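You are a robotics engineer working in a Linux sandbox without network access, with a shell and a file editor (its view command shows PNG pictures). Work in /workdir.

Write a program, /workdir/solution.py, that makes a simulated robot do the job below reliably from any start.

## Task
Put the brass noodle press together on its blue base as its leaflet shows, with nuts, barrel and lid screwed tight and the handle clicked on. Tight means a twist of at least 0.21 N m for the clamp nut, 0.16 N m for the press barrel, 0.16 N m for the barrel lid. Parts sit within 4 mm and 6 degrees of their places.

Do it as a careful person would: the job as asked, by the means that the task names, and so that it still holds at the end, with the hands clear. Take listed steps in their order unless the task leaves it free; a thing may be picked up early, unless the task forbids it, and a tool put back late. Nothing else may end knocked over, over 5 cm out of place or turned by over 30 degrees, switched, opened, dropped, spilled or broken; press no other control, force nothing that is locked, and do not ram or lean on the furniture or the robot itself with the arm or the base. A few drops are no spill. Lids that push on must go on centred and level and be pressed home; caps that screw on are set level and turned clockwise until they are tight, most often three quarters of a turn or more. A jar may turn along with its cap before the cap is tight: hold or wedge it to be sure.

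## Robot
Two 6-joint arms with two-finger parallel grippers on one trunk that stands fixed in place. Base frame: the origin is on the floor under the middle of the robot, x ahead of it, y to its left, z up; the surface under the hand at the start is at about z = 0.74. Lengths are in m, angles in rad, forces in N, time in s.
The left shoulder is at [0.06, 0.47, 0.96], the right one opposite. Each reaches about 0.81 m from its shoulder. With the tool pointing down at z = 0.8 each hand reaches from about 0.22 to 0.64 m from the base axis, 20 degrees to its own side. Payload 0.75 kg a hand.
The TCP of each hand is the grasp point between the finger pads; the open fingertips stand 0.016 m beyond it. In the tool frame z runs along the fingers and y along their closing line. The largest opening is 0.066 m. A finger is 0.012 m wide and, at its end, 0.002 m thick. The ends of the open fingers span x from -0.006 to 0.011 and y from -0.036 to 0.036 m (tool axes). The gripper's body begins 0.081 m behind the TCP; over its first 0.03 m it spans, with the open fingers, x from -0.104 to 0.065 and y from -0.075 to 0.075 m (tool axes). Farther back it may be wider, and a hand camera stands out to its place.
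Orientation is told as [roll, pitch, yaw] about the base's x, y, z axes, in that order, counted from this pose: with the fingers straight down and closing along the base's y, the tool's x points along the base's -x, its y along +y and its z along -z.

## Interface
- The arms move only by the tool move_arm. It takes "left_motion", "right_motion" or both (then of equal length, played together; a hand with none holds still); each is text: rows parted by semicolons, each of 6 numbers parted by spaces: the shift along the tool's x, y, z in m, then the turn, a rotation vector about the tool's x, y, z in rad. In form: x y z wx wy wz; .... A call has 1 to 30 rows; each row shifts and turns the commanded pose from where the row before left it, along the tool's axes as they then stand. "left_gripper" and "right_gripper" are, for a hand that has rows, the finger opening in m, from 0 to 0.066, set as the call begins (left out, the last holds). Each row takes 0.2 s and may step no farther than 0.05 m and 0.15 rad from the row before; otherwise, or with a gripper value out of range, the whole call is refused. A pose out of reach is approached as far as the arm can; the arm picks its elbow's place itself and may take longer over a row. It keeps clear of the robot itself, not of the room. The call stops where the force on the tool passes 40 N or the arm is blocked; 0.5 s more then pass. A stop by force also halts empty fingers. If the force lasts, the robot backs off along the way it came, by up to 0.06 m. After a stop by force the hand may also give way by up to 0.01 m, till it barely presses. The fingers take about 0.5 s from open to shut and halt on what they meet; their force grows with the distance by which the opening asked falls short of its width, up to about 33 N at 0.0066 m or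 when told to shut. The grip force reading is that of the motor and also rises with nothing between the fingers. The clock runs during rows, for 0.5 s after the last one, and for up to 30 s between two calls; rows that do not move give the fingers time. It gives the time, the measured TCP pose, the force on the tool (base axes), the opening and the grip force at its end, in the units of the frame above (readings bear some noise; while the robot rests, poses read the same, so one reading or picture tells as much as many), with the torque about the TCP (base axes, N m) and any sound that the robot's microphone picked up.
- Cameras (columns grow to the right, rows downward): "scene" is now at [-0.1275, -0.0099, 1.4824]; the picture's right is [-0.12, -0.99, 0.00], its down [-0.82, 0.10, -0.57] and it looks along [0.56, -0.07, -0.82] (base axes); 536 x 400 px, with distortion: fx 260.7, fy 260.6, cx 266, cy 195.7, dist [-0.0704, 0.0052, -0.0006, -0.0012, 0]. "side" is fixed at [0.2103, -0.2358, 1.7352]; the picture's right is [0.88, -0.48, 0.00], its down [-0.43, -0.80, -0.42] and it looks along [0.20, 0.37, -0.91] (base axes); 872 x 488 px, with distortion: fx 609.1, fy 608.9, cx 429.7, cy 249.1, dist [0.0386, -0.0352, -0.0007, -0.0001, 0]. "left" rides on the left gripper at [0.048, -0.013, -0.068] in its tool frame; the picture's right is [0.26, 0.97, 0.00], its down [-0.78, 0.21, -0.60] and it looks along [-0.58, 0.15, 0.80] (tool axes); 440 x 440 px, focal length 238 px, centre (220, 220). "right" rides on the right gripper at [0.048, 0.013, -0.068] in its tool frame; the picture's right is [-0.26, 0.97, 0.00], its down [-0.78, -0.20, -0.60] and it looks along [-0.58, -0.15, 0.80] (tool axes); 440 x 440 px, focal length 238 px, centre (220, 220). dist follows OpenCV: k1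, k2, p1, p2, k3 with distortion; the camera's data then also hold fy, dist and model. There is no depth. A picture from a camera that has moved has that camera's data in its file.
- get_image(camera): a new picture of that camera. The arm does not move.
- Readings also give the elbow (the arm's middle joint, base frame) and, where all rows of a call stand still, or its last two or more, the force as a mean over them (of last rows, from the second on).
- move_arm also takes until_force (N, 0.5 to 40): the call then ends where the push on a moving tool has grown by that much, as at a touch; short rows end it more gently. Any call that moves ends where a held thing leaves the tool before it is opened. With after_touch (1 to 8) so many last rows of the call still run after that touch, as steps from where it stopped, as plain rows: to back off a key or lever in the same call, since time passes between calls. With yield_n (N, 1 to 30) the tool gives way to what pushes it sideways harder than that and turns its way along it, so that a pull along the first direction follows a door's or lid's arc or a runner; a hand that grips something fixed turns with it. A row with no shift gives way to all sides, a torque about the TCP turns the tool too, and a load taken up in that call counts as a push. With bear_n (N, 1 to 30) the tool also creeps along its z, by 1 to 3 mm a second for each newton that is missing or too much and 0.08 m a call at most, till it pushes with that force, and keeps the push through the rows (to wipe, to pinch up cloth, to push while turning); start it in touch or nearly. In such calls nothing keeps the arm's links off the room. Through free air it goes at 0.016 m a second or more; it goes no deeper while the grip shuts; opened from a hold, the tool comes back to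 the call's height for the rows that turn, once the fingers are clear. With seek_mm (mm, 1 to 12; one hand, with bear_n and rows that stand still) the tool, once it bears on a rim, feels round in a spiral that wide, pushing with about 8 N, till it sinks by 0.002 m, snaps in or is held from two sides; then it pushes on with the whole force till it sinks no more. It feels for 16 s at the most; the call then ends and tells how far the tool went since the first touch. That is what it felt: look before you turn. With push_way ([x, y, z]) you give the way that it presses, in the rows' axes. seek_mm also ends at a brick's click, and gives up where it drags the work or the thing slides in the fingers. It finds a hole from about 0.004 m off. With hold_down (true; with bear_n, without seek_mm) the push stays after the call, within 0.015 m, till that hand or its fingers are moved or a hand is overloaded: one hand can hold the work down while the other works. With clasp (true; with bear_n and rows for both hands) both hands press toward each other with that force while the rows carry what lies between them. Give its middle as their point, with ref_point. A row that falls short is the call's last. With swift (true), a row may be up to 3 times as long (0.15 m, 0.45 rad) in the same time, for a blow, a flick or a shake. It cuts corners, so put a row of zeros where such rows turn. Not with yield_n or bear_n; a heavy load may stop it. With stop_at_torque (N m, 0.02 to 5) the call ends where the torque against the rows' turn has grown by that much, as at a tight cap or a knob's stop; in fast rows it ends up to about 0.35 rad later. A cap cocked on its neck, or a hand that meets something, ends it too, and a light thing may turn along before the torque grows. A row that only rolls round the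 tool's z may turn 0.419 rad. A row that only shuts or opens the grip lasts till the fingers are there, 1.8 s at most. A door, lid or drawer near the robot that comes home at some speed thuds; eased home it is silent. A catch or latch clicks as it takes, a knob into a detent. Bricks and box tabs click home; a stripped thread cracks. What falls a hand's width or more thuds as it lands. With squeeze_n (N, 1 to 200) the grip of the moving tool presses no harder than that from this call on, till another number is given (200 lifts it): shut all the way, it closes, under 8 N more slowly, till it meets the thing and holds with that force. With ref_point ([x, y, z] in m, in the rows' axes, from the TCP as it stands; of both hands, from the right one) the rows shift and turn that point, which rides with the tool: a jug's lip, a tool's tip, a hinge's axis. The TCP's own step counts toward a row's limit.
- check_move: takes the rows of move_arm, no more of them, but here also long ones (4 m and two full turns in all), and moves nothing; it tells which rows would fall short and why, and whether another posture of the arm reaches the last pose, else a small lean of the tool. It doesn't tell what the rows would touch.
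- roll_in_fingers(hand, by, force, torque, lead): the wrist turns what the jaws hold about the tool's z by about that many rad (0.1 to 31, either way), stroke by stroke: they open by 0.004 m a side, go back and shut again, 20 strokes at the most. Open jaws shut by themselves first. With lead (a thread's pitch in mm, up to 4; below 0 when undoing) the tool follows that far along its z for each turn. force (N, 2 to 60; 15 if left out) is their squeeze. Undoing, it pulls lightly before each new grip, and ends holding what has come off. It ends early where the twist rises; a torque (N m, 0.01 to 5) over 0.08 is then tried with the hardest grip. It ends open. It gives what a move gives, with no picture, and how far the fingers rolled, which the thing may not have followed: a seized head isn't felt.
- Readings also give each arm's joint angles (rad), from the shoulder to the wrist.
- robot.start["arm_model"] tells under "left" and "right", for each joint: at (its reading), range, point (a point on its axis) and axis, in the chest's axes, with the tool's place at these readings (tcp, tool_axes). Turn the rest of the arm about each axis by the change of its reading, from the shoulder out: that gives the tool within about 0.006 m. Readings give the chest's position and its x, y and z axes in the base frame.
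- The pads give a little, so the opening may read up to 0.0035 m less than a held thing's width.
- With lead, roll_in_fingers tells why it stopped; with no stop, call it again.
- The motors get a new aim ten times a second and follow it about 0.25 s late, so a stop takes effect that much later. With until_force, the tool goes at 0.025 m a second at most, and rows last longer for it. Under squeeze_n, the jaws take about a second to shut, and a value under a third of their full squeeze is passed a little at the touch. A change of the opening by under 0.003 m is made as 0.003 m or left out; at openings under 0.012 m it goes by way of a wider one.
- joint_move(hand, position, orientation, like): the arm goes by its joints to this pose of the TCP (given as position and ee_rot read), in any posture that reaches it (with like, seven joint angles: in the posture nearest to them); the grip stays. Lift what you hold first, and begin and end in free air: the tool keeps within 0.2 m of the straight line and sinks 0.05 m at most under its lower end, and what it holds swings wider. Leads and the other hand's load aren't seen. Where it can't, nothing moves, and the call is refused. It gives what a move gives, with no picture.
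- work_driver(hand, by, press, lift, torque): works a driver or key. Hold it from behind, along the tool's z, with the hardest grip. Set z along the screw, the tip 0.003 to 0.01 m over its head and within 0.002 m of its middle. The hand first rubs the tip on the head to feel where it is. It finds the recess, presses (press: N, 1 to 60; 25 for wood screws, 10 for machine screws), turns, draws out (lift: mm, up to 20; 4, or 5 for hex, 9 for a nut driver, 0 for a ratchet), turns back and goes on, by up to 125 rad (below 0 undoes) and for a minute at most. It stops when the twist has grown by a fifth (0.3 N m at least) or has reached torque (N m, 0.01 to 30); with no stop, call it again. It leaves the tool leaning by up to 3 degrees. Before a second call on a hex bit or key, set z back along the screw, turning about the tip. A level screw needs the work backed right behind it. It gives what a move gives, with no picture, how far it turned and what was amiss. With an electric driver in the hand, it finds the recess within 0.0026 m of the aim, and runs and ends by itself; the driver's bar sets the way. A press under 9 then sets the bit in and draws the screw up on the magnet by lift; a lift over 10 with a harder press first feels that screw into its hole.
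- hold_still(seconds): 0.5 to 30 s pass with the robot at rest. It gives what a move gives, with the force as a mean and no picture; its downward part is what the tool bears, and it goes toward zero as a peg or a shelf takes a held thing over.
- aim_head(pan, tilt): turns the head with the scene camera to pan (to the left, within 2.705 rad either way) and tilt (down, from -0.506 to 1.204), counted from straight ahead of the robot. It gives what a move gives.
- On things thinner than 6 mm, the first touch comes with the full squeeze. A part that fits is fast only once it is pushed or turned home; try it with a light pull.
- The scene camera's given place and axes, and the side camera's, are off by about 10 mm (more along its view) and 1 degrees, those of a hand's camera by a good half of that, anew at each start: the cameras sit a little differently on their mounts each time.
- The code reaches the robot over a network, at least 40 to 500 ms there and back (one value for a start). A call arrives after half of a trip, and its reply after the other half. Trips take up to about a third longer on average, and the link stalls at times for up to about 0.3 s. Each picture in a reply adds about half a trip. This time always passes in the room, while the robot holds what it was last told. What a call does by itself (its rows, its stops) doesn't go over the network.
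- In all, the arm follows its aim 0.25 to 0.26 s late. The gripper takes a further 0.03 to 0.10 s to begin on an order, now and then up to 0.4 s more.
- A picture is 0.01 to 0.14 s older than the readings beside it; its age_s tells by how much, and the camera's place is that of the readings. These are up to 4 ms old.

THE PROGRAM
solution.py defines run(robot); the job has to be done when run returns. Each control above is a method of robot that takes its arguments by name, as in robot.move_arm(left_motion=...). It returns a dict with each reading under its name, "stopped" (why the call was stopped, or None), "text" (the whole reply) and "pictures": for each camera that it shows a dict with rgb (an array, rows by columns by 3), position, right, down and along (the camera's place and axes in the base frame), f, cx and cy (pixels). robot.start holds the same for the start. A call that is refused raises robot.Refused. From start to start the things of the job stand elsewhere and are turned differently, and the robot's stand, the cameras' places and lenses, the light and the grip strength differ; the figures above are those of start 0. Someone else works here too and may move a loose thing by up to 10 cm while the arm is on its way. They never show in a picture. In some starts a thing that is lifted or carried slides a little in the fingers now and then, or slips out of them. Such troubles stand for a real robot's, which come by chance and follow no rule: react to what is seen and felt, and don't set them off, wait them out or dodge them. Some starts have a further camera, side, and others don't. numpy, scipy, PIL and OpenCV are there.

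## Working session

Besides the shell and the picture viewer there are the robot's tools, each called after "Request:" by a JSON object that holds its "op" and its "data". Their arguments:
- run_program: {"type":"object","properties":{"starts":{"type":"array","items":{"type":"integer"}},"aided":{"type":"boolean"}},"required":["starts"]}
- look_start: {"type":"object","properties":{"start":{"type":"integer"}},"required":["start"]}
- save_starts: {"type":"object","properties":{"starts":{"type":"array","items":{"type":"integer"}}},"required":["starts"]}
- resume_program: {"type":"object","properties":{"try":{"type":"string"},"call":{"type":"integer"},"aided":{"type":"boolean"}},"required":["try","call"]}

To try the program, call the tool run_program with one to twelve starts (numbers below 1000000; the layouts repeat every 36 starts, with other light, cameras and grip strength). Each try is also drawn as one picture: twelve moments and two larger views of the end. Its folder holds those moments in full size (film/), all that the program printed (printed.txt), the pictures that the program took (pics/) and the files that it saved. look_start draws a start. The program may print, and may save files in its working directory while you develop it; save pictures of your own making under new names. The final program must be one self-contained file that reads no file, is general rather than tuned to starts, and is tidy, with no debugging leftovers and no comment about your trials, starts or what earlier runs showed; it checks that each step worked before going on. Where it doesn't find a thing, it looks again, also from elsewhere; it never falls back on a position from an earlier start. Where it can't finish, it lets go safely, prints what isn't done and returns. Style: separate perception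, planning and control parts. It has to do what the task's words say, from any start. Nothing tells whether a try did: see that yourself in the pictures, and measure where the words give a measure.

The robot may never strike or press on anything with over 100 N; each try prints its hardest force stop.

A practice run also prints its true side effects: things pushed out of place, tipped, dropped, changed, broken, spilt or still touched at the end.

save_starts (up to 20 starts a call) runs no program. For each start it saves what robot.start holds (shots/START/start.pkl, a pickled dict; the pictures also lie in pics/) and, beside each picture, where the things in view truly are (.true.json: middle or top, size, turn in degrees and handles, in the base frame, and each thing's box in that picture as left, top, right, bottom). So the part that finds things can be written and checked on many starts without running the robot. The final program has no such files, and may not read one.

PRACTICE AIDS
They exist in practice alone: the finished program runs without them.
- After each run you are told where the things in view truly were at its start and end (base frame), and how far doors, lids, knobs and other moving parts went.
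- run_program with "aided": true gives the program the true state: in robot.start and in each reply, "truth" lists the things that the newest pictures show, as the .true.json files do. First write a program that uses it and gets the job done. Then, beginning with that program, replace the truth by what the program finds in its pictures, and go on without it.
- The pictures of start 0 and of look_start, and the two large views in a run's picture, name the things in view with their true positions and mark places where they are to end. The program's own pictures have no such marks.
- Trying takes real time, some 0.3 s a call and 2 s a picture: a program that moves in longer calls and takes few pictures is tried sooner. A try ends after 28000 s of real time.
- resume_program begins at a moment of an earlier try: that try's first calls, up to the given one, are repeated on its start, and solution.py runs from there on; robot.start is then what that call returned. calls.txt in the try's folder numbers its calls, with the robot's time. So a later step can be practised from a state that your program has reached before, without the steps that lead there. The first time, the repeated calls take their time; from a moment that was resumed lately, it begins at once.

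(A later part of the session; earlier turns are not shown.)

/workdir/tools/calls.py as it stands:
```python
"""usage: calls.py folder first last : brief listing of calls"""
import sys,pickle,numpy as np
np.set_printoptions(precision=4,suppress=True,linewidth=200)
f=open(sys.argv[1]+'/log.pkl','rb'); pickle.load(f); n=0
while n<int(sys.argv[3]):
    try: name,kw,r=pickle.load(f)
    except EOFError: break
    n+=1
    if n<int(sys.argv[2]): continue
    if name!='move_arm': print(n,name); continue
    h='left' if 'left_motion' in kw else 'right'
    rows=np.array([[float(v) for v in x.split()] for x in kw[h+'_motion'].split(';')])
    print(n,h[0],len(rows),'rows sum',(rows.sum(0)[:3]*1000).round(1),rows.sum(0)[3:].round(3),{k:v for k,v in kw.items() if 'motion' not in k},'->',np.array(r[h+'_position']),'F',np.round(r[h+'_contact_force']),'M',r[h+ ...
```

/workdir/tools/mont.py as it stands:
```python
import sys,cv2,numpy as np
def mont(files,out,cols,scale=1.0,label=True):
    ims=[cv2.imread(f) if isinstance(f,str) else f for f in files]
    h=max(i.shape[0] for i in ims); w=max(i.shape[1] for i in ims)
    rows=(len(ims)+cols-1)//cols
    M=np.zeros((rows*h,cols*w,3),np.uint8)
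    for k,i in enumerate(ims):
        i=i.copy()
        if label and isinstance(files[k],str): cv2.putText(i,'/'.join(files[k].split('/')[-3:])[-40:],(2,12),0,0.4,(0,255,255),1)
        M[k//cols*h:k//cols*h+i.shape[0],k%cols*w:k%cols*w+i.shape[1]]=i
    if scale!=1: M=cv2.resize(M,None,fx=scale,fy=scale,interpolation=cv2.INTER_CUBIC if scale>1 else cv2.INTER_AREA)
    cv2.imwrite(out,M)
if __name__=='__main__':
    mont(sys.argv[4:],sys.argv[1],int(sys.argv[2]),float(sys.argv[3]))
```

```bash
cd /workdir && cat src/f_handling.py
```

```text
# ======================================================================================
# Control: taking, carrying and putting down
# ======================================================================================

PARKED = np.array([0.15, -0.5, 1.75, 0.0, 1.75, 0.0])


class Handler:
    def __init__(self, link, finder, planner):
        self.world, self.link, self.finder, self.planner = link.world, link, finder, planner
        self.arms = {hand: Arm(hand, link) for hand in HANDS}
        self.grasps = dict.fromkeys(HANDS)
        self.attempt = None

    def held_by(self, arm):
        return next((t for t in self.world.known() if t.parent is arm.model), None)

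    def expect(self, arm, finished):
        """Checks that a motion ran to its end, and that the hand still has what it carries."""
        held = self.held_by(arm)
        if held and (self.link.stopped_by("left the tool") or arm.opening < self.grasps[arm.name].width - 0.008):
            self.lose(held)
        if not finished:
            raise Trouble("the %s hand was stopped" % arm.name)

    def lose(self, thing):
        T = thing.pose()
        self.world.put(thing, shifted(self.planner.rest_like(thing, T), np.r_[T[:2, 3], TABLE]), on_table_spread(0.01))
        thing.missed = True
        raise Trouble("the %s slipped out of the fingers" % thing.name)

    def travel(self, arm, joints, opening=None):
        held = self.held_by(arm)
        points, room = gripper_points(max(arm.opening, opening or 0))
        if held:
            cargo = held.shape.outline(held.local)[::2]
            points, room = np.vstack([points, cargo]), np.r_[room, np.zeros(len(cargo))]
        far = norm((forward(arm.name, joints) - forward(arm.name, arm.joints))[:2, 3]) > 0.04
        lowest = TABLE + (0.16 if far and not held else 0)
        path = self.planner.route(arm.model, joints, (points, room), self.planner.obstacles(held), lowest)
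        self.expect(arm, arm.follow(path, grip=opening))

    def rise(self, arm, height):
        steps = np.linspace(0, height, int(height / 0.012) + 2)[1:]
        self.expect(arm, arm.follow([self.planner.lifted(arm.model, arm.joints, up, 0) for up in steps]))

    def park(self, arm):
        if np.abs(arm.joints - PARKED).max() > 0.1:
            self.travel(arm, PARKED)

    def use(self, hand):
        """The arm of a hand, with the other one out of its way."""
        for other in self.arms.values():
            if other.name != hand.name:
                self.park(other)
        return self.arms[hand.name]

    def look(self, arm):
        view = arm.look()
        self.finder.follow(view)
        held = self.held_by(arm)
        if held and self.finder.is_absent(view, held):
            self.lose(held)
        return view

    def look_at_press(self, arm):
        self.look(arm)
        if self.world["base"].missed:
            raise Trouble("the base is not where it was")

    def approach(self, move, height):
        """Brings the open hand over the thing of a move; returns the arm."""
        arm, thing = self.use(move.hand), move.start.thing
        tool = move.start.stance(move.hand, move.grasp).tool
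        thing.local = spun(thing.local, heading((inverse(thing.pose()) @ tool @ inverse(move.grasp.tool))[:3, 0]))
        before, self.attempt = thing.place, (move.hand, tool)
        self.travel(arm, arm.model.joints_to_reach(raised(tool, height)), move.grasp.opening)
        self.grasps[arm.name] = move.grasp
        self.look(arm)
        if thing.missed or self.world["base"].missed or norm(thing.place - before) > 0.008:
            raise Trouble("the %s is not where it was" % thing.name)
        return arm

    def take_hold(self, arm, thing, tool):
        """Lowers the open fingers round a thing and shuts them."""
        height = arm.pose()[2, 3] - tool[2, 3]
        if height > 5 * MM:
            arm.settle(raised(tool, height), 1.5 * MM, PINCH, tries=2)
            self.expect(arm, arm.move(raised(tool, 1.5 * MM), step=0.007))
        arm.settle(tool, 0.8 * MM, PINCH, tries=3)
        if arm.pose()[2, 3] > tool[2, 3] + 4 * MM:
            raise Trouble("the fingers came down on something at the %s" % thing.name)
        if not -0.0055 < arm.grip(0) - self.grasps[arm.name].width < 0.003:
            raise Trouble("the %s is not between the fingers" % thing.name)

    def pick(self, move):
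        thing, grasp = move.start.thing, move.grasp
        arm = self.approach(move, APPROACH)
        self.take_hold(arm, thing, thing.pose() @ grasp.tool)
        local = inverse(arm.pose()) @ thing.pose()
        local[1, 3] -= apply(local @ grasp.tool, PINCH)[1]
        self.world.put(thing, arm.pose() @ local, IN_HAND_SPREAD, arm.model)
        self.rise(arm, 0.03)
        self.look(arm)
        return arm

    def stance_with(self, arm, place):
        """The pose that the held thing is to take at a place, and the stance for it, as it lies in the hand."""
        for grasp in (self.grasps[arm.name].as_held(place.thing), self.grasps[arm.name]):
            stance = place.stance(arm.model, grasp)
            if stance.cost < np.inf:
                self.attempt = (arm.model, stance.tool)
                return stance.tool @ inverse(grasp.tool), stance
        raise Trouble("the %s lies badly in the hand" % place.thing.name)

    def let_go(self, arm):
        arm.relax()
        arm.grip(self.grasps[arm.name].opening)

    def put_down(self, arm, place):
        thing = place.thing
        T, _ = self.stance_with(arm, place)

        def tool(height):
            at = T @ inverse(thing.local)
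            tips = apply(at, finger_points(arm.opening, 1).tolist() + finger_points(arm.opening, -1).tolist())
            return raised(at, height + max(0, TABLE - tips[:, 2].min()))

        self.travel(arm, arm.model.joints_to_reach(tool(0.025)))
        self.look(arm)
        self.expect(arm, arm.move(tool(0.004), step=0.007))
        self.expect(arm, arm.push([tool(0.002), tool(0)], 2))
        self.world.put(thing, T, on_table_spread(2.5 * MM, 3 * DEG))
        self.let_go(arm)
        self.rise(arm, APPROACH)
        self.look(arm)

    def set_down_here(self, arm, thing):
        """Lowers a held thing until it meets something, and leaves it there."""
        for _ in range(12):
            if not arm.move(raised(arm.pose(), -0.025), step=0.005, free=False, until_force=12) or arm.bears():
                break
        self.world.put(thing, thing.pose(), SEATED_SPREAD)
        thing.missed = True

    def recover(self, last_resort=False):
        """After a trouble: puts down what a hand holds, and leaves both hands open and clear."""
        self.planner.failed += [self.attempt] if self.attempt else []
        self.attempt = None
        for arm in self.arms.values():
            held, grasp = self.held_by(arm), self.grasps[arm.name]
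            if held and not last_resort:
                over_seat = self.planner.seat_place(held)
                near = norm((held.place - over_seat.T[:3, 3])[:2]) < 0.03
                self.rise(arm, max(0.01, near * (over_seat.T[2, 3] + over_seat.rise - held.place[2])))
                self.put_down(arm, self.planner.way_down(held, arm.model, grasp.as_held(held)))
            elif grasp:
                if held:
                    self.set_down_here(arm, held)
                if arm.opening < grasp.opening - 3 * MM or arm.bears():
                    self.let_go(arm)
                if arm.pose()[2, 3] < TABLE + 0.3:
                    self.rise(arm, APPROACH)


# ======================================================================================
# Control: seating, screwing and clicking the parts
# ======================================================================================

TURN_STEP = 0.11
STOP_TORQUE = 0.3
FIRM_READING = 0.45


class Fitter(Handler):
    def height_of(self, part):
        return part.place[2] - self.world["base"].place[2]

    def is_seated(self, part):
        return part.known and part.parent is self.world["base"]

    def insert(self, arm, place):
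        """Lowers the held part onto its seat and keeps hold of it; returns the stance that it has there."""
        part, seat, base = place.thing, place.seat, self.world["base"]
        T, stance = self.stance_with(arm, place)
        aim = inverse(base.pose()) @ T

        def tool(guide, height, aside=(0, 0)):
            T = base.pose() @ aim
            if guide != "base":
                T[:2, 3] = apply(self.world[guide].pose(), (0, 0, self.world[guide].shape.height))[:2]
            return shifted(T, np.r_[aside, height - seat.rests]) @ inverse(part.local)

        height, guide = seat.gates[0]
        self.travel(arm, arm.model.joints_to_reach(tool(guide, height + 0.015)))
        self.look_at_press(arm)
        self._check_hold(arm, part, tool(guide, seat.rests), tool(guide, height))
        for height, guide in seat.gates:
            self._pass_gate(arm, part, functools.partial(tool, guide), height, max(seat.rests, height - 0.007))
        way = np.arange(self.height_of(part), seat.rests, -0.004)
        self.expect(arm, arm.push([tool(guide, h) for h in np.r_[way, seat.rests]], 3))
        if self.height_of(part) > seat.rests + 3 * MM:
            self._wiggle(arm, part, functools.partial(tool, guide), seat.rests + 3 * MM)
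        self.world.put(part, tool(guide, seat.rests) @ part.local, SEATED_SPREAD, base)
        return stance

    def _check_hold(self, arm, part, *tools):
        """Makes sure that the hand, holding a part as it does now, can take these poses."""
        body, obstacles = gripper_points(arm.opening), self.planner.obstacles(part)
        for T in tools:
            joints = arm.model.joints_to_reach(T)
            if not within_limits(joints) or joints[2] < 0.42 or self.planner.clearance(arm.model, joints, body, obstacles) < -3 * MM:
                raise Trouble("the %s lies badly in the hand" % part.name)

    def _pass_gate(self, arm, part, tool, gate, below):
        """Takes a part from over a rim to the height `below` it."""
        self.expect(arm, arm.move(tool(gate + 4 * MM), step=0.005))
        arm.settle(tool(gate + 3 * MM), 0.8 * MM, part.local[:3, 3], tries=2)
        self.look_at_press(arm)
        arm.settle(tool(gate + 3 * MM), 0.5 * MM, part.local[:3, 3], tries=4)
        self.expect(arm, arm.push([tool(h) for h in np.linspace(gate + 3 * MM, below, 6)], 1.5))
        if self.height_of(part) > (gate + below) / 2:
            self._wiggle(arm, part, tool, (gate + below) / 2)

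    def _wiggle(self, arm, part, tool, through):
        """Bears lightly on a part and moves it round in widening circles until it sinks under a height."""
        for radius in (1.0 * MM, 2.0 * MM, 3.0 * MM, 4.0 * MM):
            for half in (0, np.pi):
                angles = half + np.arange(1, 7) * np.pi / 6
                self.expect(arm, arm.push([tool(through - MM, (radius * np.cos(a), radius * np.sin(a))) for a in angles], 3))
                if self.height_of(part) < through:
                    return
        raise Trouble("the %s does not go onto its seat" % part.name)

    def _arc(self, part, tool, angle):
        """Tool poses that turn a part clockwise by an angle and follow its thread."""
        seat, middle = SEATS[part.name], part.place
        spare = max(0.0, self.height_of(part) - seat.home)
        return [shifted(pose(rot_z(-a)) @ shifted(tool, -middle), middle - UP * min(spare, seat.pitch * a / (2 * np.pi)))
                for a in np.linspace(0, angle, int(abs(angle) / TURN_STEP) + 2)]

    def _turn(self, arm, part, tool, angle):
        """Turns the gripped part and lets go; returns the tool poses passed, and whether the part resisted."""
        arc = self._arc(part, tool, angle)
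        finished = arm.push(arc[1:], 2, stop_at_torque=STOP_TORQUE if angle > 0 else 1.0)
        resisted = self.link.stopped_by("torque") or finished and angle > 0 and arm.twist() > FIRM_READING
        if not finished:
            if not resisted:
                raise Trouble("the hand was stopped in turning the %s" % part.name)
            arc = arc[:1 + int(np.argmin([norm(twist_between(arm.pose(), T)[:3]) for T in arc]))]
        self.let_go(arm)
        part.local = raised(part.local, arc[-1][2, 3] - arc[0][2, 3])
        self.world.loosen(part, np.r_[[0.3 * DEG] * 3, 0.3 * MM, 0.3 * MM, 0.7 * MM])
        return arc, resisted

    def start_thread(self, arm, part, stroke):
        """Gives a part that is still in the fingers its first turn."""
        self._turn(arm, part, arm.pose(), max(stroke, SPIN_STEP))

    def screw_home(self, part):
        """Turns a seated part stroke by stroke until, right down on its seat, it has twice stopped the hand."""
        seat, move = SEATS[part.name], self.planner.hold_in_place(part)
        stroke = move.start.stance(move.hand, move.grasp).stroke
        arm = self.approach(move, move.start.rise)
        turn = (self.planner.seat_pose(part.name, 0)[:3, :3].T @ move.start.stance(move.hand, move.grasp).tool[:3, :3]
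                @ move.grasp.tool[:3, :3].T)

        def tool():
            return pose(self.world["base"].pose()[:3, :3] @ turn, part.place) @ move.grasp.tool

        turned, stops = 0.0, 0
        while turned < 2 * np.pi * ((seat.rests - seat.home) / seat.pitch + 3):
            self.take_hold(arm, part, tool())
            arc, resisted = self._turn(arm, part, tool(), min(stroke, 1.2) if stops else stroke)
            turned += TURN_STEP * len(arc)
            stops = stops + 1 if resisted else 0
            self.expect(arm, arm.follow([arm.model.joints_to_reach(T) for T in arc[::-1]]))
            self.look_at_press(arm)
            if stops >= 2:
                if self.height_of(part) < seat.home + 2 * MM:
                    self.rise(arm, APPROACH)
                    return
                self._back_off(arm, part, tool, stroke, turned + np.pi)
                raise Trouble("the %s jammed on its thread" % part.name)
        if self.height_of(part) > seat.rests - MM:
            self.world.put(part, part.pose(), SEATED_SPREAD)
        raise Trouble("the %s does not get tight" % part.name)

    def _back_off(self, arm, part, tool, stroke, angle):
        """Undoes a part that has started crooked."""
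        for _ in range(int(angle / stroke) + 1):
            arc = self._arc(part, tool(), stroke)
            self.expect(arm, arm.follow([arm.model.joints_to_reach(T) for T in arc]))
            self.take_hold(arm, part, arc[-1])
            self._turn(arm, part, arc[-1], -stroke)
            self.look(arm)

    def click_home(self, arm, part):
        """Presses the gripped part down, harder and harder, until it snaps in."""
        seat, tool, self.link.sounds = SEATS[part.name], arm.pose(), ""
        for force in (6, 10, 14, 18, 22, 26, 30):
            height = min(arm.pose()[2, 3], tool[2, 3]) - 1.5 * MM
            finished = arm.push([raised(tool, height - tool[2, 3])] * 2, force)
            if "snap" in self.link.sounds or not finished or tool[2, 3] - arm.pose()[2, 3] > seat.rests - seat.home + 4 * MM:
                break
        part.local[2, 3] = seat.home if "snap" in self.link.sounds else seat.rests

    def inspect(self, arm, part, heights):
        """Lifts the open hand and checks that a part sits at one of these heights on its seat."""
        base, before = self.world["base"], part.pose()
        self.rise(arm, 0.02)
        view = self.look(arm)
        tries = [raised(before, height - self.height_of(part)) for height in heights]
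        tries.sort(key=lambda T: -self.world.search([view], part.shape, T, 4 * MM, 0, part)[0])
        if not self.finder.confirm(view, part, tries[0], SEATED_SPREAD, base, 8 * MM):
            self.lose(part)
        miss = twist_between(self.planner.seat_pose(part.name, self.height_of(part)), part.pose())
        turned = abs(wrap(heading(part.local[:3, 0]), part.shape.period)) if part.shape.period else 0.0
        if (norm(miss[3:]) > 2.8 * MM or angle_between(part.local[:3, 2], UP) > 4 * DEG or turned > 4 * DEG
                or self.height_of(part) > max(heights) + 2.5 * MM):
            self.world.put(part, part.pose(), SEATED_SPREAD)
            raise Trouble("the %s sits askew" % part.name)
```

View /workdir/runs/018_start21/film.png

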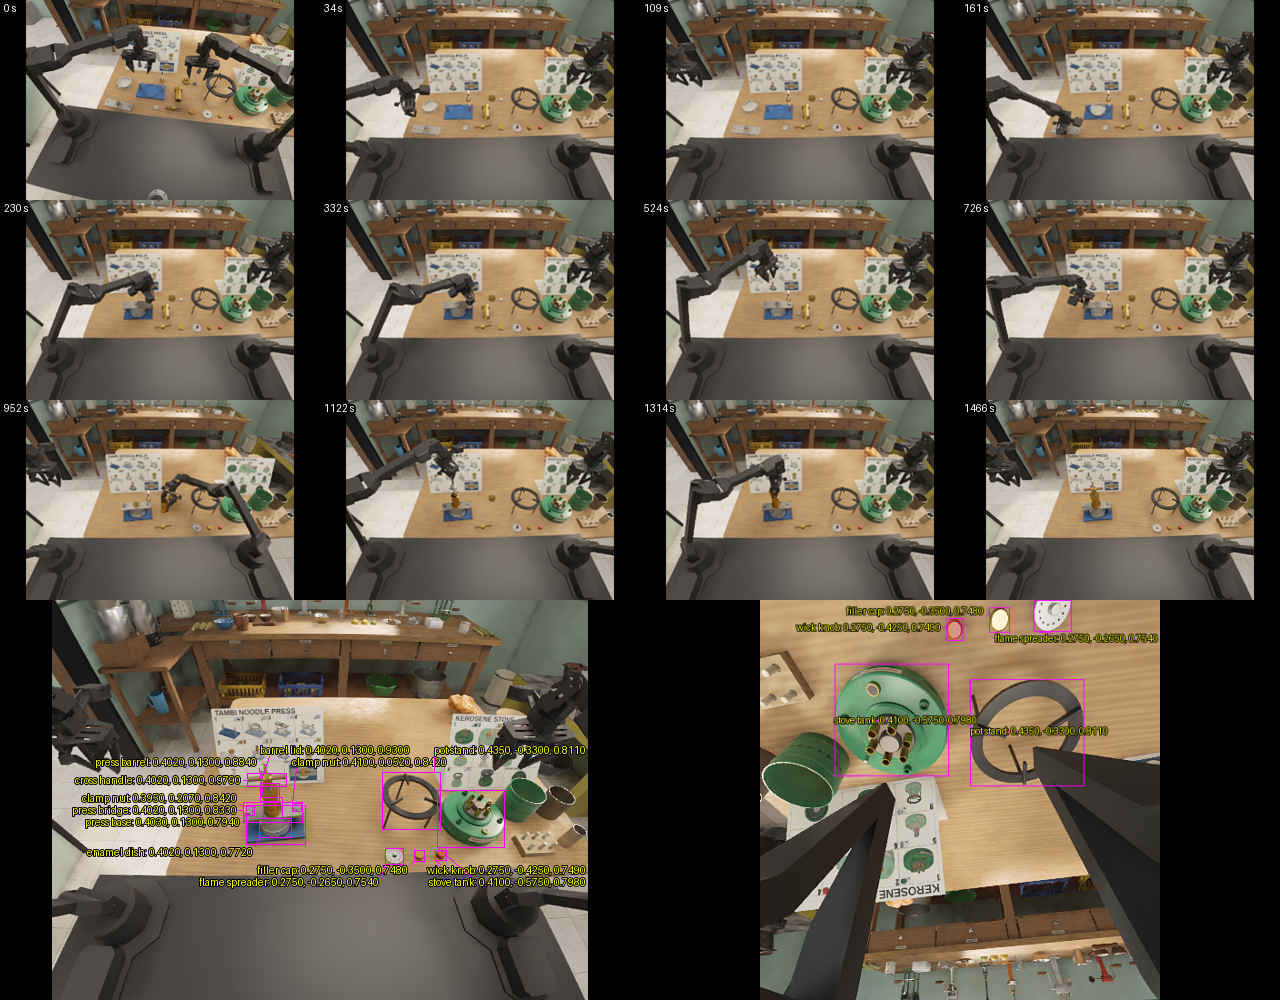

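```bash
cd /workdir && head -50 runs/018_start2/dev.txt | cut -c1-420; ls runs/018_start2 | head -40; cat tools/rp.py; cat tools/dev.py
```

```text
0 t0 survey 
12        look l 0.3deg 1.0mm ba:0.61
14        look l 0.1deg 0.9mm ba:0.72
16        look l 0.3deg 0.6mm ba:0.71
25        look r 0.0deg 0.0mm
27        look r 0.5deg 1.6mm ba:0.74(1.5mm 0.3deg)
29        look r 0.2deg 1.0mm ba:0.73
31        look r 0.0deg 0.7mm ba:0.69
33        look r 0.0deg 0.0mm
      things base [0.53  0.118 0.794]; dish [0.492 0.312 0.755]; bridge [0.339 0.299 0.748]; nut 1 [ 0.283 -0.077  0.748]; nut 2 [0.335 0.09  0.747]; die [ 0.612 -0.219  0.748]; barrel [ 0.536 -0.11   0.767]L; plunger [ 0.514 -0.232  0.803]; lid [0.389 0.004 0.749]; leaflet [0.754 0.044 0.873]; stand [ 0.476 -0.383  0.812]; spreader [ 0.316 -0.315  0.755]; cap [ 0.388 -0.107  0.748] cpu 27
33 t74 fit dish 
33 t74  find_missing 
35        look r 0.2deg 0.3mm ba:0.77 di:0.60 ba:0.69 pl:0.65
37        look r 0.2deg 0.5mm di:0.59 ba:0.65 pl:0.67
39        look r 0.1deg 0.8mm ba:0.69 di:0.58 br:0.68 nu1:0.67 di:0.56 ba:0.64 pl:0.66 li:0.73
41        look r 0.1deg 0.6mm ba:0.80 di:0.73 ba:0.61 pl:0.65 li:0.78
44        look l 0.3deg 0.7mm ba:0.64 nu1:0.76 nu2:0.82 ba:0.78 pl:0.65 li:0.84
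46        look l 0.2deg 0.9mm ba:0.70 di:0.69 br:0.82 nu1:0.78 nu2:0.83 ba:0.68 li:0.83
48        look l 0.0deg 1.2mm ba:0.74 di:0.77 br:0.85 nu2:0.75 di:0.58 ba:0.54 pl:0.66
50        look l 0.2deg 0.2mm ba:0.68 di:0.69 br:0.69
52        look l 0.2deg 0.5mm ba:0.84 di:0.78 br:0.85
54        look l 0.2deg 0.6mm ba:0.74 di:0.80
56        look l 0.1deg 0.4mm ba:0.70 di:0.70 br:0.75 di:0.78 ba:0.69 pl:0.71
58        look l 0.3deg 0.6mm ba:0.59 di:0.66 br:0.72
58    TROUBLE in find_missing the handle is not to be found 
58   TROUBLE in fit the handle is not to be found 
58 t152 clear_hands 
58 t152 fit dish 
58 t152  find_missing 
61        look r 0.1deg 0.3mm ba:0.75 di:0.60 ba:0.69 pl:0.66
63        look r 0.2deg 0.5mm di:0.59 ba:0.66 pl:0.66
65        look r 0.1deg 0.7mm ba:0.70 di:0.62 br:0.69 nu1:0.64 di:0.57 ba:0.66 pl:0.66 li:0.74
67        look r 0.2deg 0.8mm ba:0.80 di:0.74 ba:0.62 pl:0.61 li:0.77
70        look l 0.1deg 0.5mm ba:0.62 nu1:0.77 nu2:0.82 ba:0.78 pl:0.65 li:0.84
72        look l 0.3deg 1.1mm ba:0.70 di:0.69 br:0.82 nu1:0.77 nu2:0.83 ba:0.68 li:0.83
74        look l 0.1deg 1.3mm ba:0.75 di:0.74 br:0.85 nu2:0.77 di:0.57 ba:0.53 pl:0.65
76        look l 0.2deg 0.4mm ba:0.70 di:0.68 br:0.68
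78        look l 0.2deg 0.3mm ba:0.84 di:0.79 br:0.83
80        look l 0.2deg 0.3mm ba:0.73 di:0.79
82        look l 0.1deg 0.2mm ba:0.70 di:0.69 br:0.75 di:0.77 ba:0.68 pl:0.70
84        look l 0.1deg 0.5mm ba:0.59 di:0.64 br:0.72
84    TROUBLE in find_missing the handle is not to be found 
84   TROUBLE in fit the handle is not to be found 
84 t215 clear_hands 
84 t215 fit dish 
84 t215  find_missing 
87        look r 0.0deg 0.4mm ba:0.76 di:0.62 ba:0.70 pl:0.65
89        look r 0.1deg 0.6mm di:0.58 ba:0.66 pl:0.68
91        look r 0.0deg 0.6mm ba:0.70 di:0.62 br:0.73 nu1:0.69 di:0.54 ba:0.66 pl:0.66 li:0.72
93        look r 0.1deg 0.6mm ba:0.78 di:0.73 ba:0.64 pl:0.68 li:0.78
calls.txt
dev.txt
film
film.png
log.pkl
ov0012.jpg
ov0014.jpg
ov0016.jpg
ov0025.jpg
ov0027.jpg
ov0029.jpg
ov0031.jpg
ov0033.jpg
ov0035.jpg
ov0037.jpg
ov0039.jpg
ov0041.jpg
ov0044.jpg
ov0046.jpg
ov0048.jpg
ov0050.jpg
ov0052.jpg
ov0054.jpg
ov0056.jpg
ov0058.jpg
ov0061.jpg
ov0063.jpg
ov0065.jpg
ov0067.jpg
ov0070.jpg
ov0072.jpg
ov0074.jpg
ov0076.jpg
ov0078.jpg
ov0080.jpg
ov0082.jpg
ov0084.jpg
ov0087.jpg
ov0089.jpg
ov0091.jpg
"""Replay helper: from rp import *; S=load(folder) gives that try's own program as a module."""
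import os,sys
os.environ['OPENBLAS_NUM_THREADS']='1'; os.environ['OMP_NUM_THREADS']='1'
import importlib.util
def load(folder,into=None):
    spec=importlib.util.spec_from_file_location('S',folder+'/solution.py'); S=importlib.util.module_from_spec(spec); spec.loader.exec_module(S)
    if into is not None: into.update({k:v for k,v in vars(S).items() if not k.startswith('__')})
    return S


# ---- development harness (not part of the final program) ----
import pickle as _pickle, glob as _glob, time as _time, os as _os


def load_log(folder, pictures=True):
    """The recorded calls of a try, with pictures."""
    f = open(folder + '/log.pkl', 'rb'); first = _pickle.load(f)
    if isinstance(first, tuple): start, calls = first[:2]
    else:
        start, calls = first, []
        while True:
            try: calls.append(_pickle.load(f))
            except EOFError: break
    if pictures:
        for name, kw, reply in calls: decode(reply)
    return start, calls


def decode(reply):
    for cam, pic in (reply.get('pictures') or {}).items():
        if 'png' in pic: pic['rgb'] = cv2.imdecode(pic.pop('png'), 1)
    return reply


LOG = None
def log(*a):
    if LOG: print(*a, file=LOG, flush=True)


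class DevRobot:
    def __init__(self, robot, replay=None, upto=0):
        self.robot = robot; self.n = 0; self.queue = []; self.last = None
        self.Refused = robot.Refused if robot else RuntimeError
        if replay:
            self.start, calls = load_log(replay, False); self.queue = calls[:upto] if upto else calls
        else: self.start = robot.start
        self.file = open('log.pkl', 'wb') if robot else None
        self.keep(dict(self.start)); self.last = self.start

    def keep(self, what):
        if self.file: _pickle.dump(what, self.file); self.file.flush()

    def __getattr__(self, name):
        def call(**kw):
            if self.queue:
                n, k, reply = self.queue.pop(0); self.keep((n, k, reply)); reply = decode(reply)
                if n != name: raise SystemExit(f'replay mismatch at call {self.n+1}: {n} was {name}')
            elif self.robot is None: raise SystemExit('end of log')
            else:
                reply = dict(getattr(self.robot, name)(**kw)); keep = dict(reply)
                if reply.get('pictures'):
                    keep['pictures'] = {c: {**{k: v for k, v in p.items() if k != 'rgb'}, 'png': cv2.imencode('.png', np.asarray(p['rgb']))[1]} for c, p in reply['pictures'].items()}
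                self.keep((name, kw, keep))
            self.n += 1
            if 'time_s' in reply and name != 'get_image': self.last = reply
            for l in reply['text'].split('\n'):
                k = l.split(':')[0]
                if (k not in reply or isinstance(reply[k], str)) and 'mean force' not in k and l != 'taken': log(f'   !! [{self.n}] {l[:200]}')
            return reply
        return call


def overlay(world, view, things=None, z=1):
    im = cv2.resize(view.rgb[..., ::-1], None, fx=z, fy=z, interpolation=cv2.INTER_CUBIC)
    im = (255 * (im / 255.) ** .8).astype(np.uint8)
    for t in things or world.known():
        e = world.visible_edges(view, t.shape, t.pose(), t)
        if not len(e): continue
        loc = moved_edges(inverse(view.camera), e); uv, n, _ = view.trace(loc[:, :3], loc[:, 3:6])
        k = view.sees(uv) & (loc[:, 2] > .02)
        if not k.any(): continue
        _, w = view.match(uv[k], n[k], 1.)
        for u, ww in zip(uv[k], w):
            cv2.circle(im, tuple(np.round(((u + .5) * z - .5) * 8).astype(int)), 5, (0, 255, 0) if ww > .3 else (0, 0, 255), -1, cv2.LINE_AA, 3)
    return im


np.set_printoptions(precision=4, suppress=True, linewidth=200)
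TRUE_NAMES = {'base': 'press base', 'dish': 'enamel dish', 'bridge': 'press bridge', 'die': 'pierced die', 'barrel': 'press barrel', 'plunger': 'plunger', 'lid': 'barrel lid', 'handle': 'cross handle'}


def true_poses(things):
    """name -> pose, from a truth list."""
    out = {}; back = {v: k for k, v in TRUE_NAMES.items()}; back.update({'pot stand': 'stand', 'press leaflet': 'leaflet', 'flame spreader': 'spreader', 'filler cap': 'cap', 'wick knob': 'knob'})
    for t in things:
        n = back.get(t['name'])
        if t['name'] == 'clamp nut': n = 'nut 2' if 'nut 1' in out else 'nut 1'
        if n is None: continue
        R = rot_z(t['yaw'] * DEG) @ rot_y(t['tilt'] * DEG)
        out[n] = pose(R, np.array(t['centre']) - R[:, 2] * t['size'][2] / 2)
        if t['tilt'] < 3 and t['foot_top_z'][0] < .7415: out[n][2, 3] = TABLE
    return out


def shot(n):
    import json
    start = _pickle.load(open('/workdir/shots/%d/start.pkl' % n, 'rb')); things = []
    for f in _glob.glob('/workdir/shots/%d/pics/*.true.json' % n):
        d = json.load(open(f))
        for t in (d if isinstance(d, list) else d['things']):
            if not any(u['name'] == t['name'] and norm(np.array(u['centre']) - t['centre']) < .005 for u in things): things.append(t)
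    return start, true_poses(things)
```

```bash
cd /workdir && for s in 16 20 21; do echo == $s; grep -n -E "TROUBLE|!!|MISSED" runs/018_start$s/dev.txt | cut -c1-260 | head -50; tail -1 runs/018_start$s/dev.txt; done
```

```text
== 16
22:65      TROUBLE in _wiggle the dish does not go onto its seat w1.4 F[ 4 -5 -1] M0.08 dish[-0.8 -3.5 19.6] lean[-0.1 -0.1]
23:65     TROUBLE in _pass_gate the dish does not go onto its seat w1.4 F[ 4 -5 -1] M0.08 dish[-0.8 -3.5 19.6] lean[-0.1 -0.1]
24:65    TROUBLE in insert the dish does not go onto its seat w1.4 F[ 4 -5 -1] M0.08 dish[-0.8 -3.5 19.6] lean[-0.1 -0.1]
25:65   TROUBLE in fit the dish does not go onto its seat 
111:   !! [218] stopped in row 10 (right hand): the torque grew by the amount asked; the commanded pose is now the measured one
116:   !! [227] stopped in row 5 (right hand): the torque grew by the amount asked; the commanded pose is now the measured one
163:   !! [321] stopped in row 18 (left hand): the torque grew by the amount asked; the commanded pose is now the measured one
168:   !! [331] stopped in row 7 (left hand): the torque grew by the amount asked; the commanded pose is now the measured one
238:   !! [451] stopped in row 9 (right hand): the torque grew by the amount asked; the commanded pose is now the measured one
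243:   !! [460] stopped in row 4 (right hand): the torque grew by the amount asked; the commanded pose is now the measured one
313:   !! [581] stopped in row 12 (right hand): the torque grew by the amount asked; the commanded pose is now the measured one
318:   !! [590] stopped in row 3 (right hand): the torque grew by the amount asked; the commanded pose is now the measured one
335:   !! [621] heard: snap
END 627 1361.3 cpu 133.79068986
== 20
90:   !! [176] stopped in row 12 (right hand): the torque grew by the amount asked; the commanded pose is now the measured one
95:   !! [185] stopped in row 8 (right hand): the torque grew by the amount asked; the commanded pose is now the measured one
142:   !! [278] stopped in row 13 (left hand): the torque grew by the amount asked; the commanded pose is now the measured one
147:   !! [287] stopped in row 9 (left hand): the torque grew by the amount asked; the commanded pose is now the measured one
207:   !! [384] stopped in row 14 (left hand): the torque grew by the amount asked; the commanded pose is now the measured one
212:   !! [391] stopped in row 2 (left hand): the torque grew by the amount asked; the commanded pose is now the measured one
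278:   !! [514] stopped in row 20 (left hand): the torque grew by the amount asked; the commanded pose is now the measured one
283:   !! [523] stopped in row 3 (left hand): the torque grew by the amount asked; the commanded pose is now the measured one
300:   !! [553] heard: snap
END 559 1220.0 cpu 105.487704133
== 21
49:84        look l 0.2deg 0.7mm ba:0.69 nu1!MISSED0.67 nu2:0.64 ba:0.66 li:0.79 ha:0.64
50:84     TROUBLE in approach the nut 1 is not where it was 
51:84    TROUBLE in pick the nut 1 is not where it was 
52:84   TROUBLE in fit the nut 1 is not where it was 
101:   !! [176] stopped in row 15 (left hand): the torque grew by the amount asked; the commanded pose is now the measured one
106:   !! [186] stopped in row 3 (left hand): the torque grew by the amount asked; the commanded pose is now the measured one
163:   !! [300] stopped in row 23 (left hand): the held thing left the tool; the commanded pose is now the measured one
164:300     TROUBLE in _turn the hand was stopped in turning the nut 2 w0.0 F[0 1 0] M-0.08 nut 2[77.9 -0.1 96.1] lean[0.7 0.6]
165:300    TROUBLE in screw_home the hand was stopped in turning the nut 2 
166:300   TROUBLE in fit the hand was stopped in turning the nut 2 
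177:   !! [312] stopped in row 7 (left hand): the torque grew by the amount asked; the commanded pose is now the measured one
182:   !! [320] stopped in row 6 (left hand): the torque grew by the amount asked; the commanded pose is now the measured one
193:   !! [338] stopped in row 4 (left hand): the held thing left the tool; the commanded pose is now the measured one
194:338    TROUBLE in insert the die slipped out of the fingers w0.0 F[-2  5  0] M0.05
195:338   TROUBLE in fit the die slipped out of the fingers 
256:   !! [446] stopped in row 15 (left hand): the torque grew by the amount asked; the commanded pose is now the measured one
261:   !! [454] stopped in row 4 (left hand): the torque grew by the amount asked; the commanded pose is now the measured one
276:481      TROUBLE in _wiggle the plunger does not go onto its seat w10.1 F[ 3 -6 16] M0.09 plunger[ -6.8  -4.  205.4] lean[1.8 1.6]
277:481     TROUBLE in _pass_gate the plunger does not go onto its seat w10.1 F[ 3 -6 16] M0.09 plunger[ -6.8  -4.  205.4] lean[1.8 1.6]
278:481    TROUBLE in insert the plunger does not go onto its seat w10.1 F[ 3 -6 16] M0.09 plunger[ -6.8  -4.  205.4] lean[1.8 1.6]
279:481   TROUBLE in fit the plunger does not go onto its seat 
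348:   !! [605] stopped in row 19 (left hand): the torque grew by the amount asked; the commanded pose is now the measured one
353:   !! [614] stopped in row 2 (left hand): the torque grew by the amount asked; the commanded pose is now the measured one
370:   !! [644] heard: snap
END 649 1465.8 cpu 148.484911215
```

```bash
cd /workdir && sed -n 10,45p runs/018_start16/dev.txt | cut -c1-230; echo; sed -n '156,215p;262,310p' runs/018_start21/dev.txt | cut -c1-230
```

```text
      things base [ 0.437 -0.024  0.794]; dish [0.448 0.199 0.755]; bridge [0.264 0.222 0.749]; nut 1 [ 0.235 -0.248  0.748]; nut 2 [0.325 0.013 0.748]; die [ 0.398 -0.305  0.748]; barrel [ 0.315 -0.071  0.767]L; plunger [ 0.463 -
33 t77 fit dish 
33 t77  find_missing 
33 t77  pick move(dish left c0.1 tilt0 ->seat) 
33 t77   approach move(dish left c0.1 tilt0 ->seat) 0.035 
37        look l 0.1deg 1.6mm di:0.78
46        look l 0.0deg 0.0mm di*0.53
46 t126  insert left 
48        look l 0.2deg 1.3mm ba:0.72 di*0.56 nu2:0.61
48 t134   _pass_gate left dish 0.021 0.017 
52        look l 0.1deg 0.8mm ba:0.67 di*0.59 nu2:0.53
57 t144    _wiggle left dish 0.019 w1.4 F[-2  3  6] M-0.07 dish[ 0.3  0.3 20.3] lean[0.  0.2]
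65      TROUBLE in _wiggle the dish does not go onto its seat w1.4 F[ 4 -5 -1] M0.08 dish[-0.8 -3.5 19.6] lean[-0.1 -0.1]
65     TROUBLE in _pass_gate the dish does not go onto its seat w1.4 F[ 4 -5 -1] M0.08 dish[-0.8 -3.5 19.6] lean[-0.1 -0.1]
65    TROUBLE in insert the dish does not go onto its seat w1.4 F[ 4 -5 -1] M0.08 dish[-0.8 -3.5 19.6] lean[-0.1 -0.1]
65   TROUBLE in fit the dish does not go onto its seat 
65 t158 clear_hands 
66 t159  put_down left 
68        look l 0.0deg 0.0mm di*0.55
70 t170   let_go left w1.4 F[-2  0  8] M-0.02
74        look l 0.1deg 1.6mm di:0.53
      after put_down w22.2 F[ 1 -1 -5] M-0.02
78        look r 0.2deg 1.2mm ba:0.65 nu2:0.75 di:0.58 ba:0.73 pl:0.67 li:0.80 ha:0.65
80        look r 0.2deg 0.6mm ba:0.73 di:0.52 br:0.76 nu2:0.75 ba:0.64 li:0.77
80 t192 fit dish 
80 t192  find_missing 
80 t192  pick move(dish left c0.1 tilt7 ->seat) 
80 t192   approach move(dish left c0.1 tilt7 ->seat) 0.035 
84        look l 0.5deg 1.5mm ba:0.58 di:0.68
92        look l 0.0deg 0.2mm ba:0.36 di*0.67
92 t218  insert left 
94        look l 0.4deg 0.6mm ba:0.56 di*0.71 nu2:0.54 ba:0.49
94 t226   _pass_gate left dish 0.021 0.017 
98        look l 0.4deg 0.7mm ba:0.53 di*0.70 nu2:0.60 ba:0.52
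      after _pass_gate w2.9 F[-7 10  5] M0.02 dish[ 1.6  1.  16.2] lean[-0.4  0.1]
      after insert w2.9 F[-10  13   5] M0.15

      turned 340 
284        look l 0.0deg 0.2mm ba:0.78 br:0.73 nu2:0.46
288 t714   _turn left nut 2 5.76 
290 t726    let_go left w28.9 F[ 3 -4 -1] M0.11
      turned 340 
295        look l 0.0deg 0.4mm ba:0.78 br:0.73 nu2:0.47
298 t744   _turn left nut 2 5.76 
   !! [300] stopped in row 23 (left hand): the held thing left the tool; the commanded pose is now the measured one
300     TROUBLE in _turn the hand was stopped in turning the nut 2 w0.0 F[0 1 0] M-0.08 nut 2[77.9 -0.1 96.1] lean[0.7 0.6]
300    TROUBLE in screw_home the hand was stopped in turning the nut 2 
300   TROUBLE in fit the hand was stopped in turning the nut 2 
300 t760 clear_hands 
300 t760  let_go left w0.0 F[0 1 0] M-0.08
305        look l 0.2deg 0.6mm ba:0.72 di:0.81 br:0.57 nu1:0.44 nu2:0.40 ba:0.72 pl:0.63
307        look l 0.0deg 0.2mm ba:0.80 di:0.65 br:0.58 nu1:0.61 nu2:0.43 ba:0.64 pl:0.73 li:0.70
307 t773 fit nut 2 
307 t773  find_missing 
307 t773  screw_home nut 2 
307 t773   approach move(nut 2 left c0.3 tilt0) 0.021 
309        look l 0.2deg 0.3mm ba:0.84 di:0.81 br:0.67 nu2:0.38
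311 t785   _turn left nut 2 5.061 
   !! [312] stopped in row 7 (left hand): the torque grew by the amount asked; the commanded pose is now the measured one
312 t787    let_go left w27.0 F[1 1 1] M-0.27
      turned 38 RESISTED
316        look l 0.0deg 0.7mm ba:0.86 br:0.62 nu2:0.45
319 t795   _turn left nut 2 1.2 
   !! [320] stopped in row 6 (left hand): the torque grew by the amount asked; the commanded pose is now the measured one
320 t798    let_go left w27.0 F[1 0 2] M-0.35
      turned 32 RESISTED
324        look l 0.0deg 0.1mm ba:0.86 br:0.65 nu2:0.42
325 t804 fit die 
325 t804  find_missing 
325 t804  pick move(die left c2.4 tilt30 ->seat) 
325 t804   approach move(die left c2.4 tilt30 ->seat) 0.035 
328        look l 0.2deg 0.9mm di:0.72
337        look l 0.1deg 0.5mm di*0.68
337 t825  insert left 
   !! [338] stopped in row 4 (left hand): the held thing left the tool; the commanded pose is now the measured one
338    TROUBLE in insert the die slipped out of the fingers w0.0 F[-2  5  0] M0.05
338   TROUBLE in fit the die slipped out of the fingers 
338 t828 clear_hands 
338 t828  let_go left w0.0 F[-2  5  0] M0.05
341 t832 fit die 
341 t832  find_missing 
345        look r 0.1deg 0.5mm ba:0.80 di:0.59 br:0.74 nu1:0.55 nu2:0.60 ba:0.73 pl:0.63 li:0.79 ha:0.61
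347        look r 0.1deg 0.5mm ba:0.68 di:0.69 ba:0.73 pl:0.66 li:0.78 ha:0.67
349        look r 0.2deg 0.9mm ba:0.81 ba:0.68 li:0.74 ha:0.62
      things base [0.404 0.132 0.794]; dish [0.404 0.133 0.773]; bridge [0.404 0.133 0.834]; nut 1 [0.412 0.055 0.843]; nut 2 [0.397 0.21  0.843]; die [ 0.283 -0.16   0.748]; barrel [ 0.397 -0.065  0.767]L; plunger [0.528 0.063 0.
349 t855  pick move(die left c2.4 tilt30 ->seat) 
349 t855   approach move(die left c2.4 tilt30 ->seat) 0.035 
353        look l 0.2deg 0.7mm di:0.72
362        look l 0.0deg 0.1mm di*0.67
362 t884  insert left 
365        look l 0.1deg 0.7mm ba:0.76 di:0.78 br:0.51 nu2:0.52 di*0.79
365 t895   _pass_gate left die 0.1017 0.095 
367        look l 0.1deg 0.2mm ba:0.79 di:0.77 br:0.55 nu2:0.43 di*0.77
      after _pass_gate w39.5 F[-3  5  2] M-0.06 die[ 1.3  1.2 95.4] lean[ 0.3 -0.2]
      after insert w39.5 F[ 1 -1  6] M0.10
373 t905  let_go left w39.5 F[ 1 -1  6] M0.10
375 t908  inspect left die 
454 t1094    let_go left w42.9 F[ 2 -2  0] M-0.14
      turned 25 RESISTED
458        look l 0.0deg 0.2mm ba:0.78 di:0.71 br:0.64 nu1:0.40 nu2:0.57 ba:0.69 ha:0.60
459 t1100 fit plunger 
459 t1100  find_missing 
459 t1100  pick move(plunger left c0.8 tilt15 ->seat) 
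459 t1100   approach move(plunger left c0.8 tilt15 ->seat) 0.035 
461        look l 0.2deg 0.8mm pl:0.60 li:0.77
468        look l 0.0deg 0.2mm pl*0.35 li:0.63
468 t1115  insert left 
470        look l 0.2deg 1.3mm ba:0.76 di:0.57 br:0.76 nu1:0.47 ba:0.47 pl*0.49(1.9mm 0.3deg) li:0.76 ha:0.65
470 t1122   _pass_gate left plunger 0.192 0.185 
472        look l 0.1deg 0.6mm ba:0.72 br:0.77 nu1:0.43 ba:0.51 pl*0.39 li:0.70
473 t1128    _wiggle left plunger 0.1885 w10.3 F[ 2 -3 22] M0.03 plunger[ -9.1  -5.9 212.6] lean[3.1 2.6]
481      TROUBLE in _wiggle the plunger does not go onto its seat w10.1 F[ 3 -6 16] M0.09 plunger[ -6.8  -4.  205.4] lean[1.8 1.6]
481     TROUBLE in _pass_gate the plunger does not go onto its seat w10.1 F[ 3 -6 16] M0.09 plunger[ -6.8  -4.  205.4] lean[1.8 1.6]
481    TROUBLE in insert the plunger does not go onto its seat w10.1 F[ 3 -6 16] M0.09 plunger[ -6.8  -4.  205.4] lean[1.8 1.6]
481   TROUBLE in fit the plunger does not go onto its seat 
481 t1143 clear_hands 
482 t1144  put_down left 
484        look l 0.2deg 1.6mm ba:0.69 di:0.79 br:0.77 ba:0.38 pl*0.53(1.6mm 1.1deg) li:0.76 ha:0.58
486 t1159   let_go left w10.1 F[ 0 -1 16] M0.05
490        look l 0.1deg 0.7mm ba:0.69 di:0.77 br:0.75 ba:0.58 pl:0.65(3.0mm 0.0deg) li:0.76 ha:0.66
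      after put_down w34.0 F[ 0  0 -6] M-0.06
492        look l 0.3deg 2.3mm ba:0.57 di:0.38 br:0.50 nu2:0.41 ba:0.65 pl:0.70
494        look l 0.4deg 1.0mm ba:0.76 di:0.61 br:0.70 nu2:0.41 ba:0.64 pl:0.66 li:0.72 ha:0.58
494 t1169 fit plunger 
494 t1169  find_missing 
494 t1169  pick move(plunger left c0.0 tilt0 ->seat) 
494 t1169   approach move(plunger left c0.0 tilt0 ->seat) 0.035 
496        look l 0.1deg 0.7mm ba:0.69 di:0.79 br:0.78 nu1:0.58 nu2:0.37 pl:0.65 li:0.75
505        look l 0.1deg 0.4mm ba:0.73 di:0.79 br:0.74 nu2:0.39 pl*0.65 li:0.76
505 t1186  insert left 
508        look l 0.1deg 0.5mm ba:0.72 di:0.65 br:0.69 nu2:0.41 ba:0.67 pl*0.57 ha:0.62
508 t1195   _pass_gate left plunger 0.192 0.185 
511        look l 0.0deg 0.6mm ba:0.75 di:0.61 br:0.70 nu2:0.41 ba:0.62 pl*0.60 ha:0.59
      after _pass_gate w10.6 F[ 11 -11   2] M-0.07 plunger[  0.4   1.3 181.9] lean[-0.3 -0.3]
      after insert w10.6 F[ 5 -4 12] M0.02
517 t1210  let_go left w10.6 F[ 5 -4 12] M0.02
519 t1212  inspect left plunger 
521        look l 0.1deg 0.6mm ba:0.78 di:0.66 br:0.71 nu1:0.55 nu2:0.54 ba:0.70 pl:0.58 li:0.70 ha:0.53
      after inspect w33.6 F[ 1 -1 -4] M-0.05 plunger[  2.1   1.5 112.4] lean[0.3 0.1]
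521 t1213  find_missing 
521 t1213 fit lid 
521 t1213  find_missing 
521 t1213  pick move(lid right c0.1 tilt8 ->[ 0.39  -0.055] up) 
521 t1213   approach move(lid right c0.1 tilt8 ->[ 0.39  -0.055] up) 0.035 
526        look r 0.1deg 1.6mm li:0.66
533        look r 0.0deg 0.0mm li*0.59
```

```bash
cd /workdir && python tools/mont.py v/m.png 3 1 runs/018_start21/ov0461.jpg runs/018_start21/ov0468.jpg runs/018_start21/ov0470.jpg runs/018_start21/ov0472.jpg runs/018_start21/ov0484.jpg runs/018_start21/ov0505.jpg; python tools/calls.py runs/018_start21 296 302; python tools/calls.py runs/018_start21 461 474;  python tools/calls.py runs/018_start21 330 339
```

```text
296 l 1 rows sum [ 5.5 -0.3 -3.2] [0.007 0.018 0.002] {} -> [0.4085 0.2062 0.8566] F [-2.  3. -3.] M -0.07 w 0.0439 q   
297 l 1 rows sum [-3.9  1.9  3. ] [-0.001 -0.01   0.018] {} -> [0.4079 0.2058 0.8557] F [ 8. -5. -3.] M 0.13 w 0.0439 q   
298 l 3 rows sum [0. 0. 0.] [0. 0. 0.] {'left_gripper': 0.0} -> [0.4078 0.206  0.8552] F [ 8. -4. -0.] M -0.01 w 0.027 q   
299 l 30 rows sum [  6.5 -16.1   4.6] [-0.004 -0.017  3.259] {'stop_at_torque': 0.3} -> [0.4116 0.2009 0.8542] F [ 5. -3.  0.] M 0.28 w 0.027 q   
300 l 23 rows sum [ 3.5 -9.3 -0.7] [-0.001 -0.008  2.49 ] {'stop_at_torque': 0.3} -> [0.4162 0.2079 0.856 ] F [0. 1. 0.] M -0.08 w 0.0 q  stopped in row 23 (left hand): the held thing left the tool; the commanded pose is now the measured one 
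301 l 1 rows sum [0. 0. 0.] [0. 0. 0.] {} -> [0.4163 0.2078 0.856 ] F [-0. -0. -0.] M -0.09 w 0.0 q   
302 l 3 rows sum [0. 0. 0.] [0. 0. 0.] {'left_gripper': 0.044} -> [0.4161 0.2086 0.856 ] F [ 0. -0. -0.] M -0.03 w 0.0439 q   
461 get_image
462 l 1 rows sum [-5.7  2.9 -5.4] [-0.003 -0.021 -0.012] {} -> [0.5269 0.0608 0.8933] F [-3.  2.  1.] M -0.05 w 0.0336 q   
463 l 1 rows sum [ 2.1 -0.9  0. ] [ 0.002  0.012 -0.002] {} -> [0.5248 0.0627 0.893 ] F [-13.  11.  -2.] M -0.1 w 0.0336 q   
464 l 5 rows sum [12.2 -0.6 37.5] [0.    0.012 0.   ] {} -> [0.5253 0.0625 0.8603] F [1. 0. 3.] M -0.01 w 0.0336 q   
465 l 1 rows sum [0.  0.8 1.7] [ 0.002 -0.002  0.006] {} -> [0.5252 0.0626 0.8589] F [ 1. -2.  2.] M -0.05 w 0.0336 q   
466 l 3 rows sum [0. 0. 0.] [0. 0. 0.] {'left_gripper': 0.0} -> [0.5254 0.0624 0.8586] F [-1. -0.  5.] M 0.04 w 0.0106 q   
467 l 3 rows sum [-18.5  -2.8 -48.9] [ 0.006 -0.041 -0.003] {} -> [0.524  0.064  0.8827] F [ 0.  0. -2.] M 0.01 w 0.0101 q   
468 get_image
469 l 26 rows sum [ 105.   -33.7 -190.3] [0.015 0.033 0.094] {} -> [0.405  0.1262 1.0718] F [ 8. -7.  7.] M 0.08 w 0.0101 q   
470 get_image
471 l 4 rows sum [ 4.5  3.9 25.6] [ 0.004  0.029 -0.016] {} -> [0.4069 0.1256 1.0717] F [ 3. -3. 19.] M 0.0 w 0.0101 q   
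472 get_image
473 l 6 rows sum [ 1.6 -0.9  7.2] [ 0.002 -0.001  0.004] {} -> [0.4087 0.1239 1.0694] F [ 2. -3. 22.] M 0.03 w 0.0103 q   
474 l 6 rows sum [-2.  -2.6 -1.3] [-0.     0.002 -0.002] {} -> [0.4071 0.125  1.0662] F [-5.  6. 13.] M -0.1 w 0.0101 q   
330 l 1 rows sum [-1.2 -0.4 -2.1] [-0.002 -0.004 -0.01 ] {} -> [ 0.2842 -0.1582  0.7984] F [  6. -16.  -4.] M -0.04 w 0.0549 q   
331 l 5 rows sum [30.1  1.9 42.2] [-0.001  0.023 -0.003] {} -> [ 0.2842 -0.1579  0.7678] F [ 1. -2.  3.] M -0.04 w 0.0549 q   
332 l 1 rows sum [-2.8 -1.9  0.5] [ 0.    -0.005  0.002] {} -> [ 0.2838 -0.1565  0.7629] F [-5. 16.  3.] M -0.09 w 0.0549 q   
333 l 1 rows sum [-1.  -0.3 -1.4] [ 0.002 -0.005  0.005] {} -> [ 0.2842 -0.1577  0.7635] F [-1.  4.  2.] M -0.08 w 0.0549 q   
334 l 1 rows sum [-6.7 -0.4 -8.4] [-0.001 -0.014  0.003] {} -> [ 0.2839 -0.158   0.7631] F [  6. -14.  -4.] M -0.01 w 0.0549 q   
335 l 3 rows sum [0. 0. 0.] [0. 0. 0.] {'left_gripper': 0.0} -> [ 0.2838 -0.1582  0.7637] F [  5. -15.  -1.] M 0.07 w 0.0395 q   
336 l 3 rows sum [-17.7   2.6 -27.3] [-0.001 -0.011 -0.006] {} -> [ 0.283  -0.1552  0.786 ] F [ 3. -7. -6.] M -0.06 w 0.0395 q   
337 get_image
338 l 30 rows sum [  26.3  307.7 -130.2] [-0.556  0.045 -1.004] {} -> [ 0.2837 -0.1611  0.8745] F [-2.  5.  0.] M 0.05 w 0.0 q  stopped in row 4 (left hand): the held thing left the tool; the commanded pose is now the measured one 
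339 l 1 rows sum [0. 0. 0.] [0. 0. 0.] {} -> [ 0.2836 -0.1616  0.8748] F [ 3. -8.  1.] M 0.0 w 0.0 q   
```

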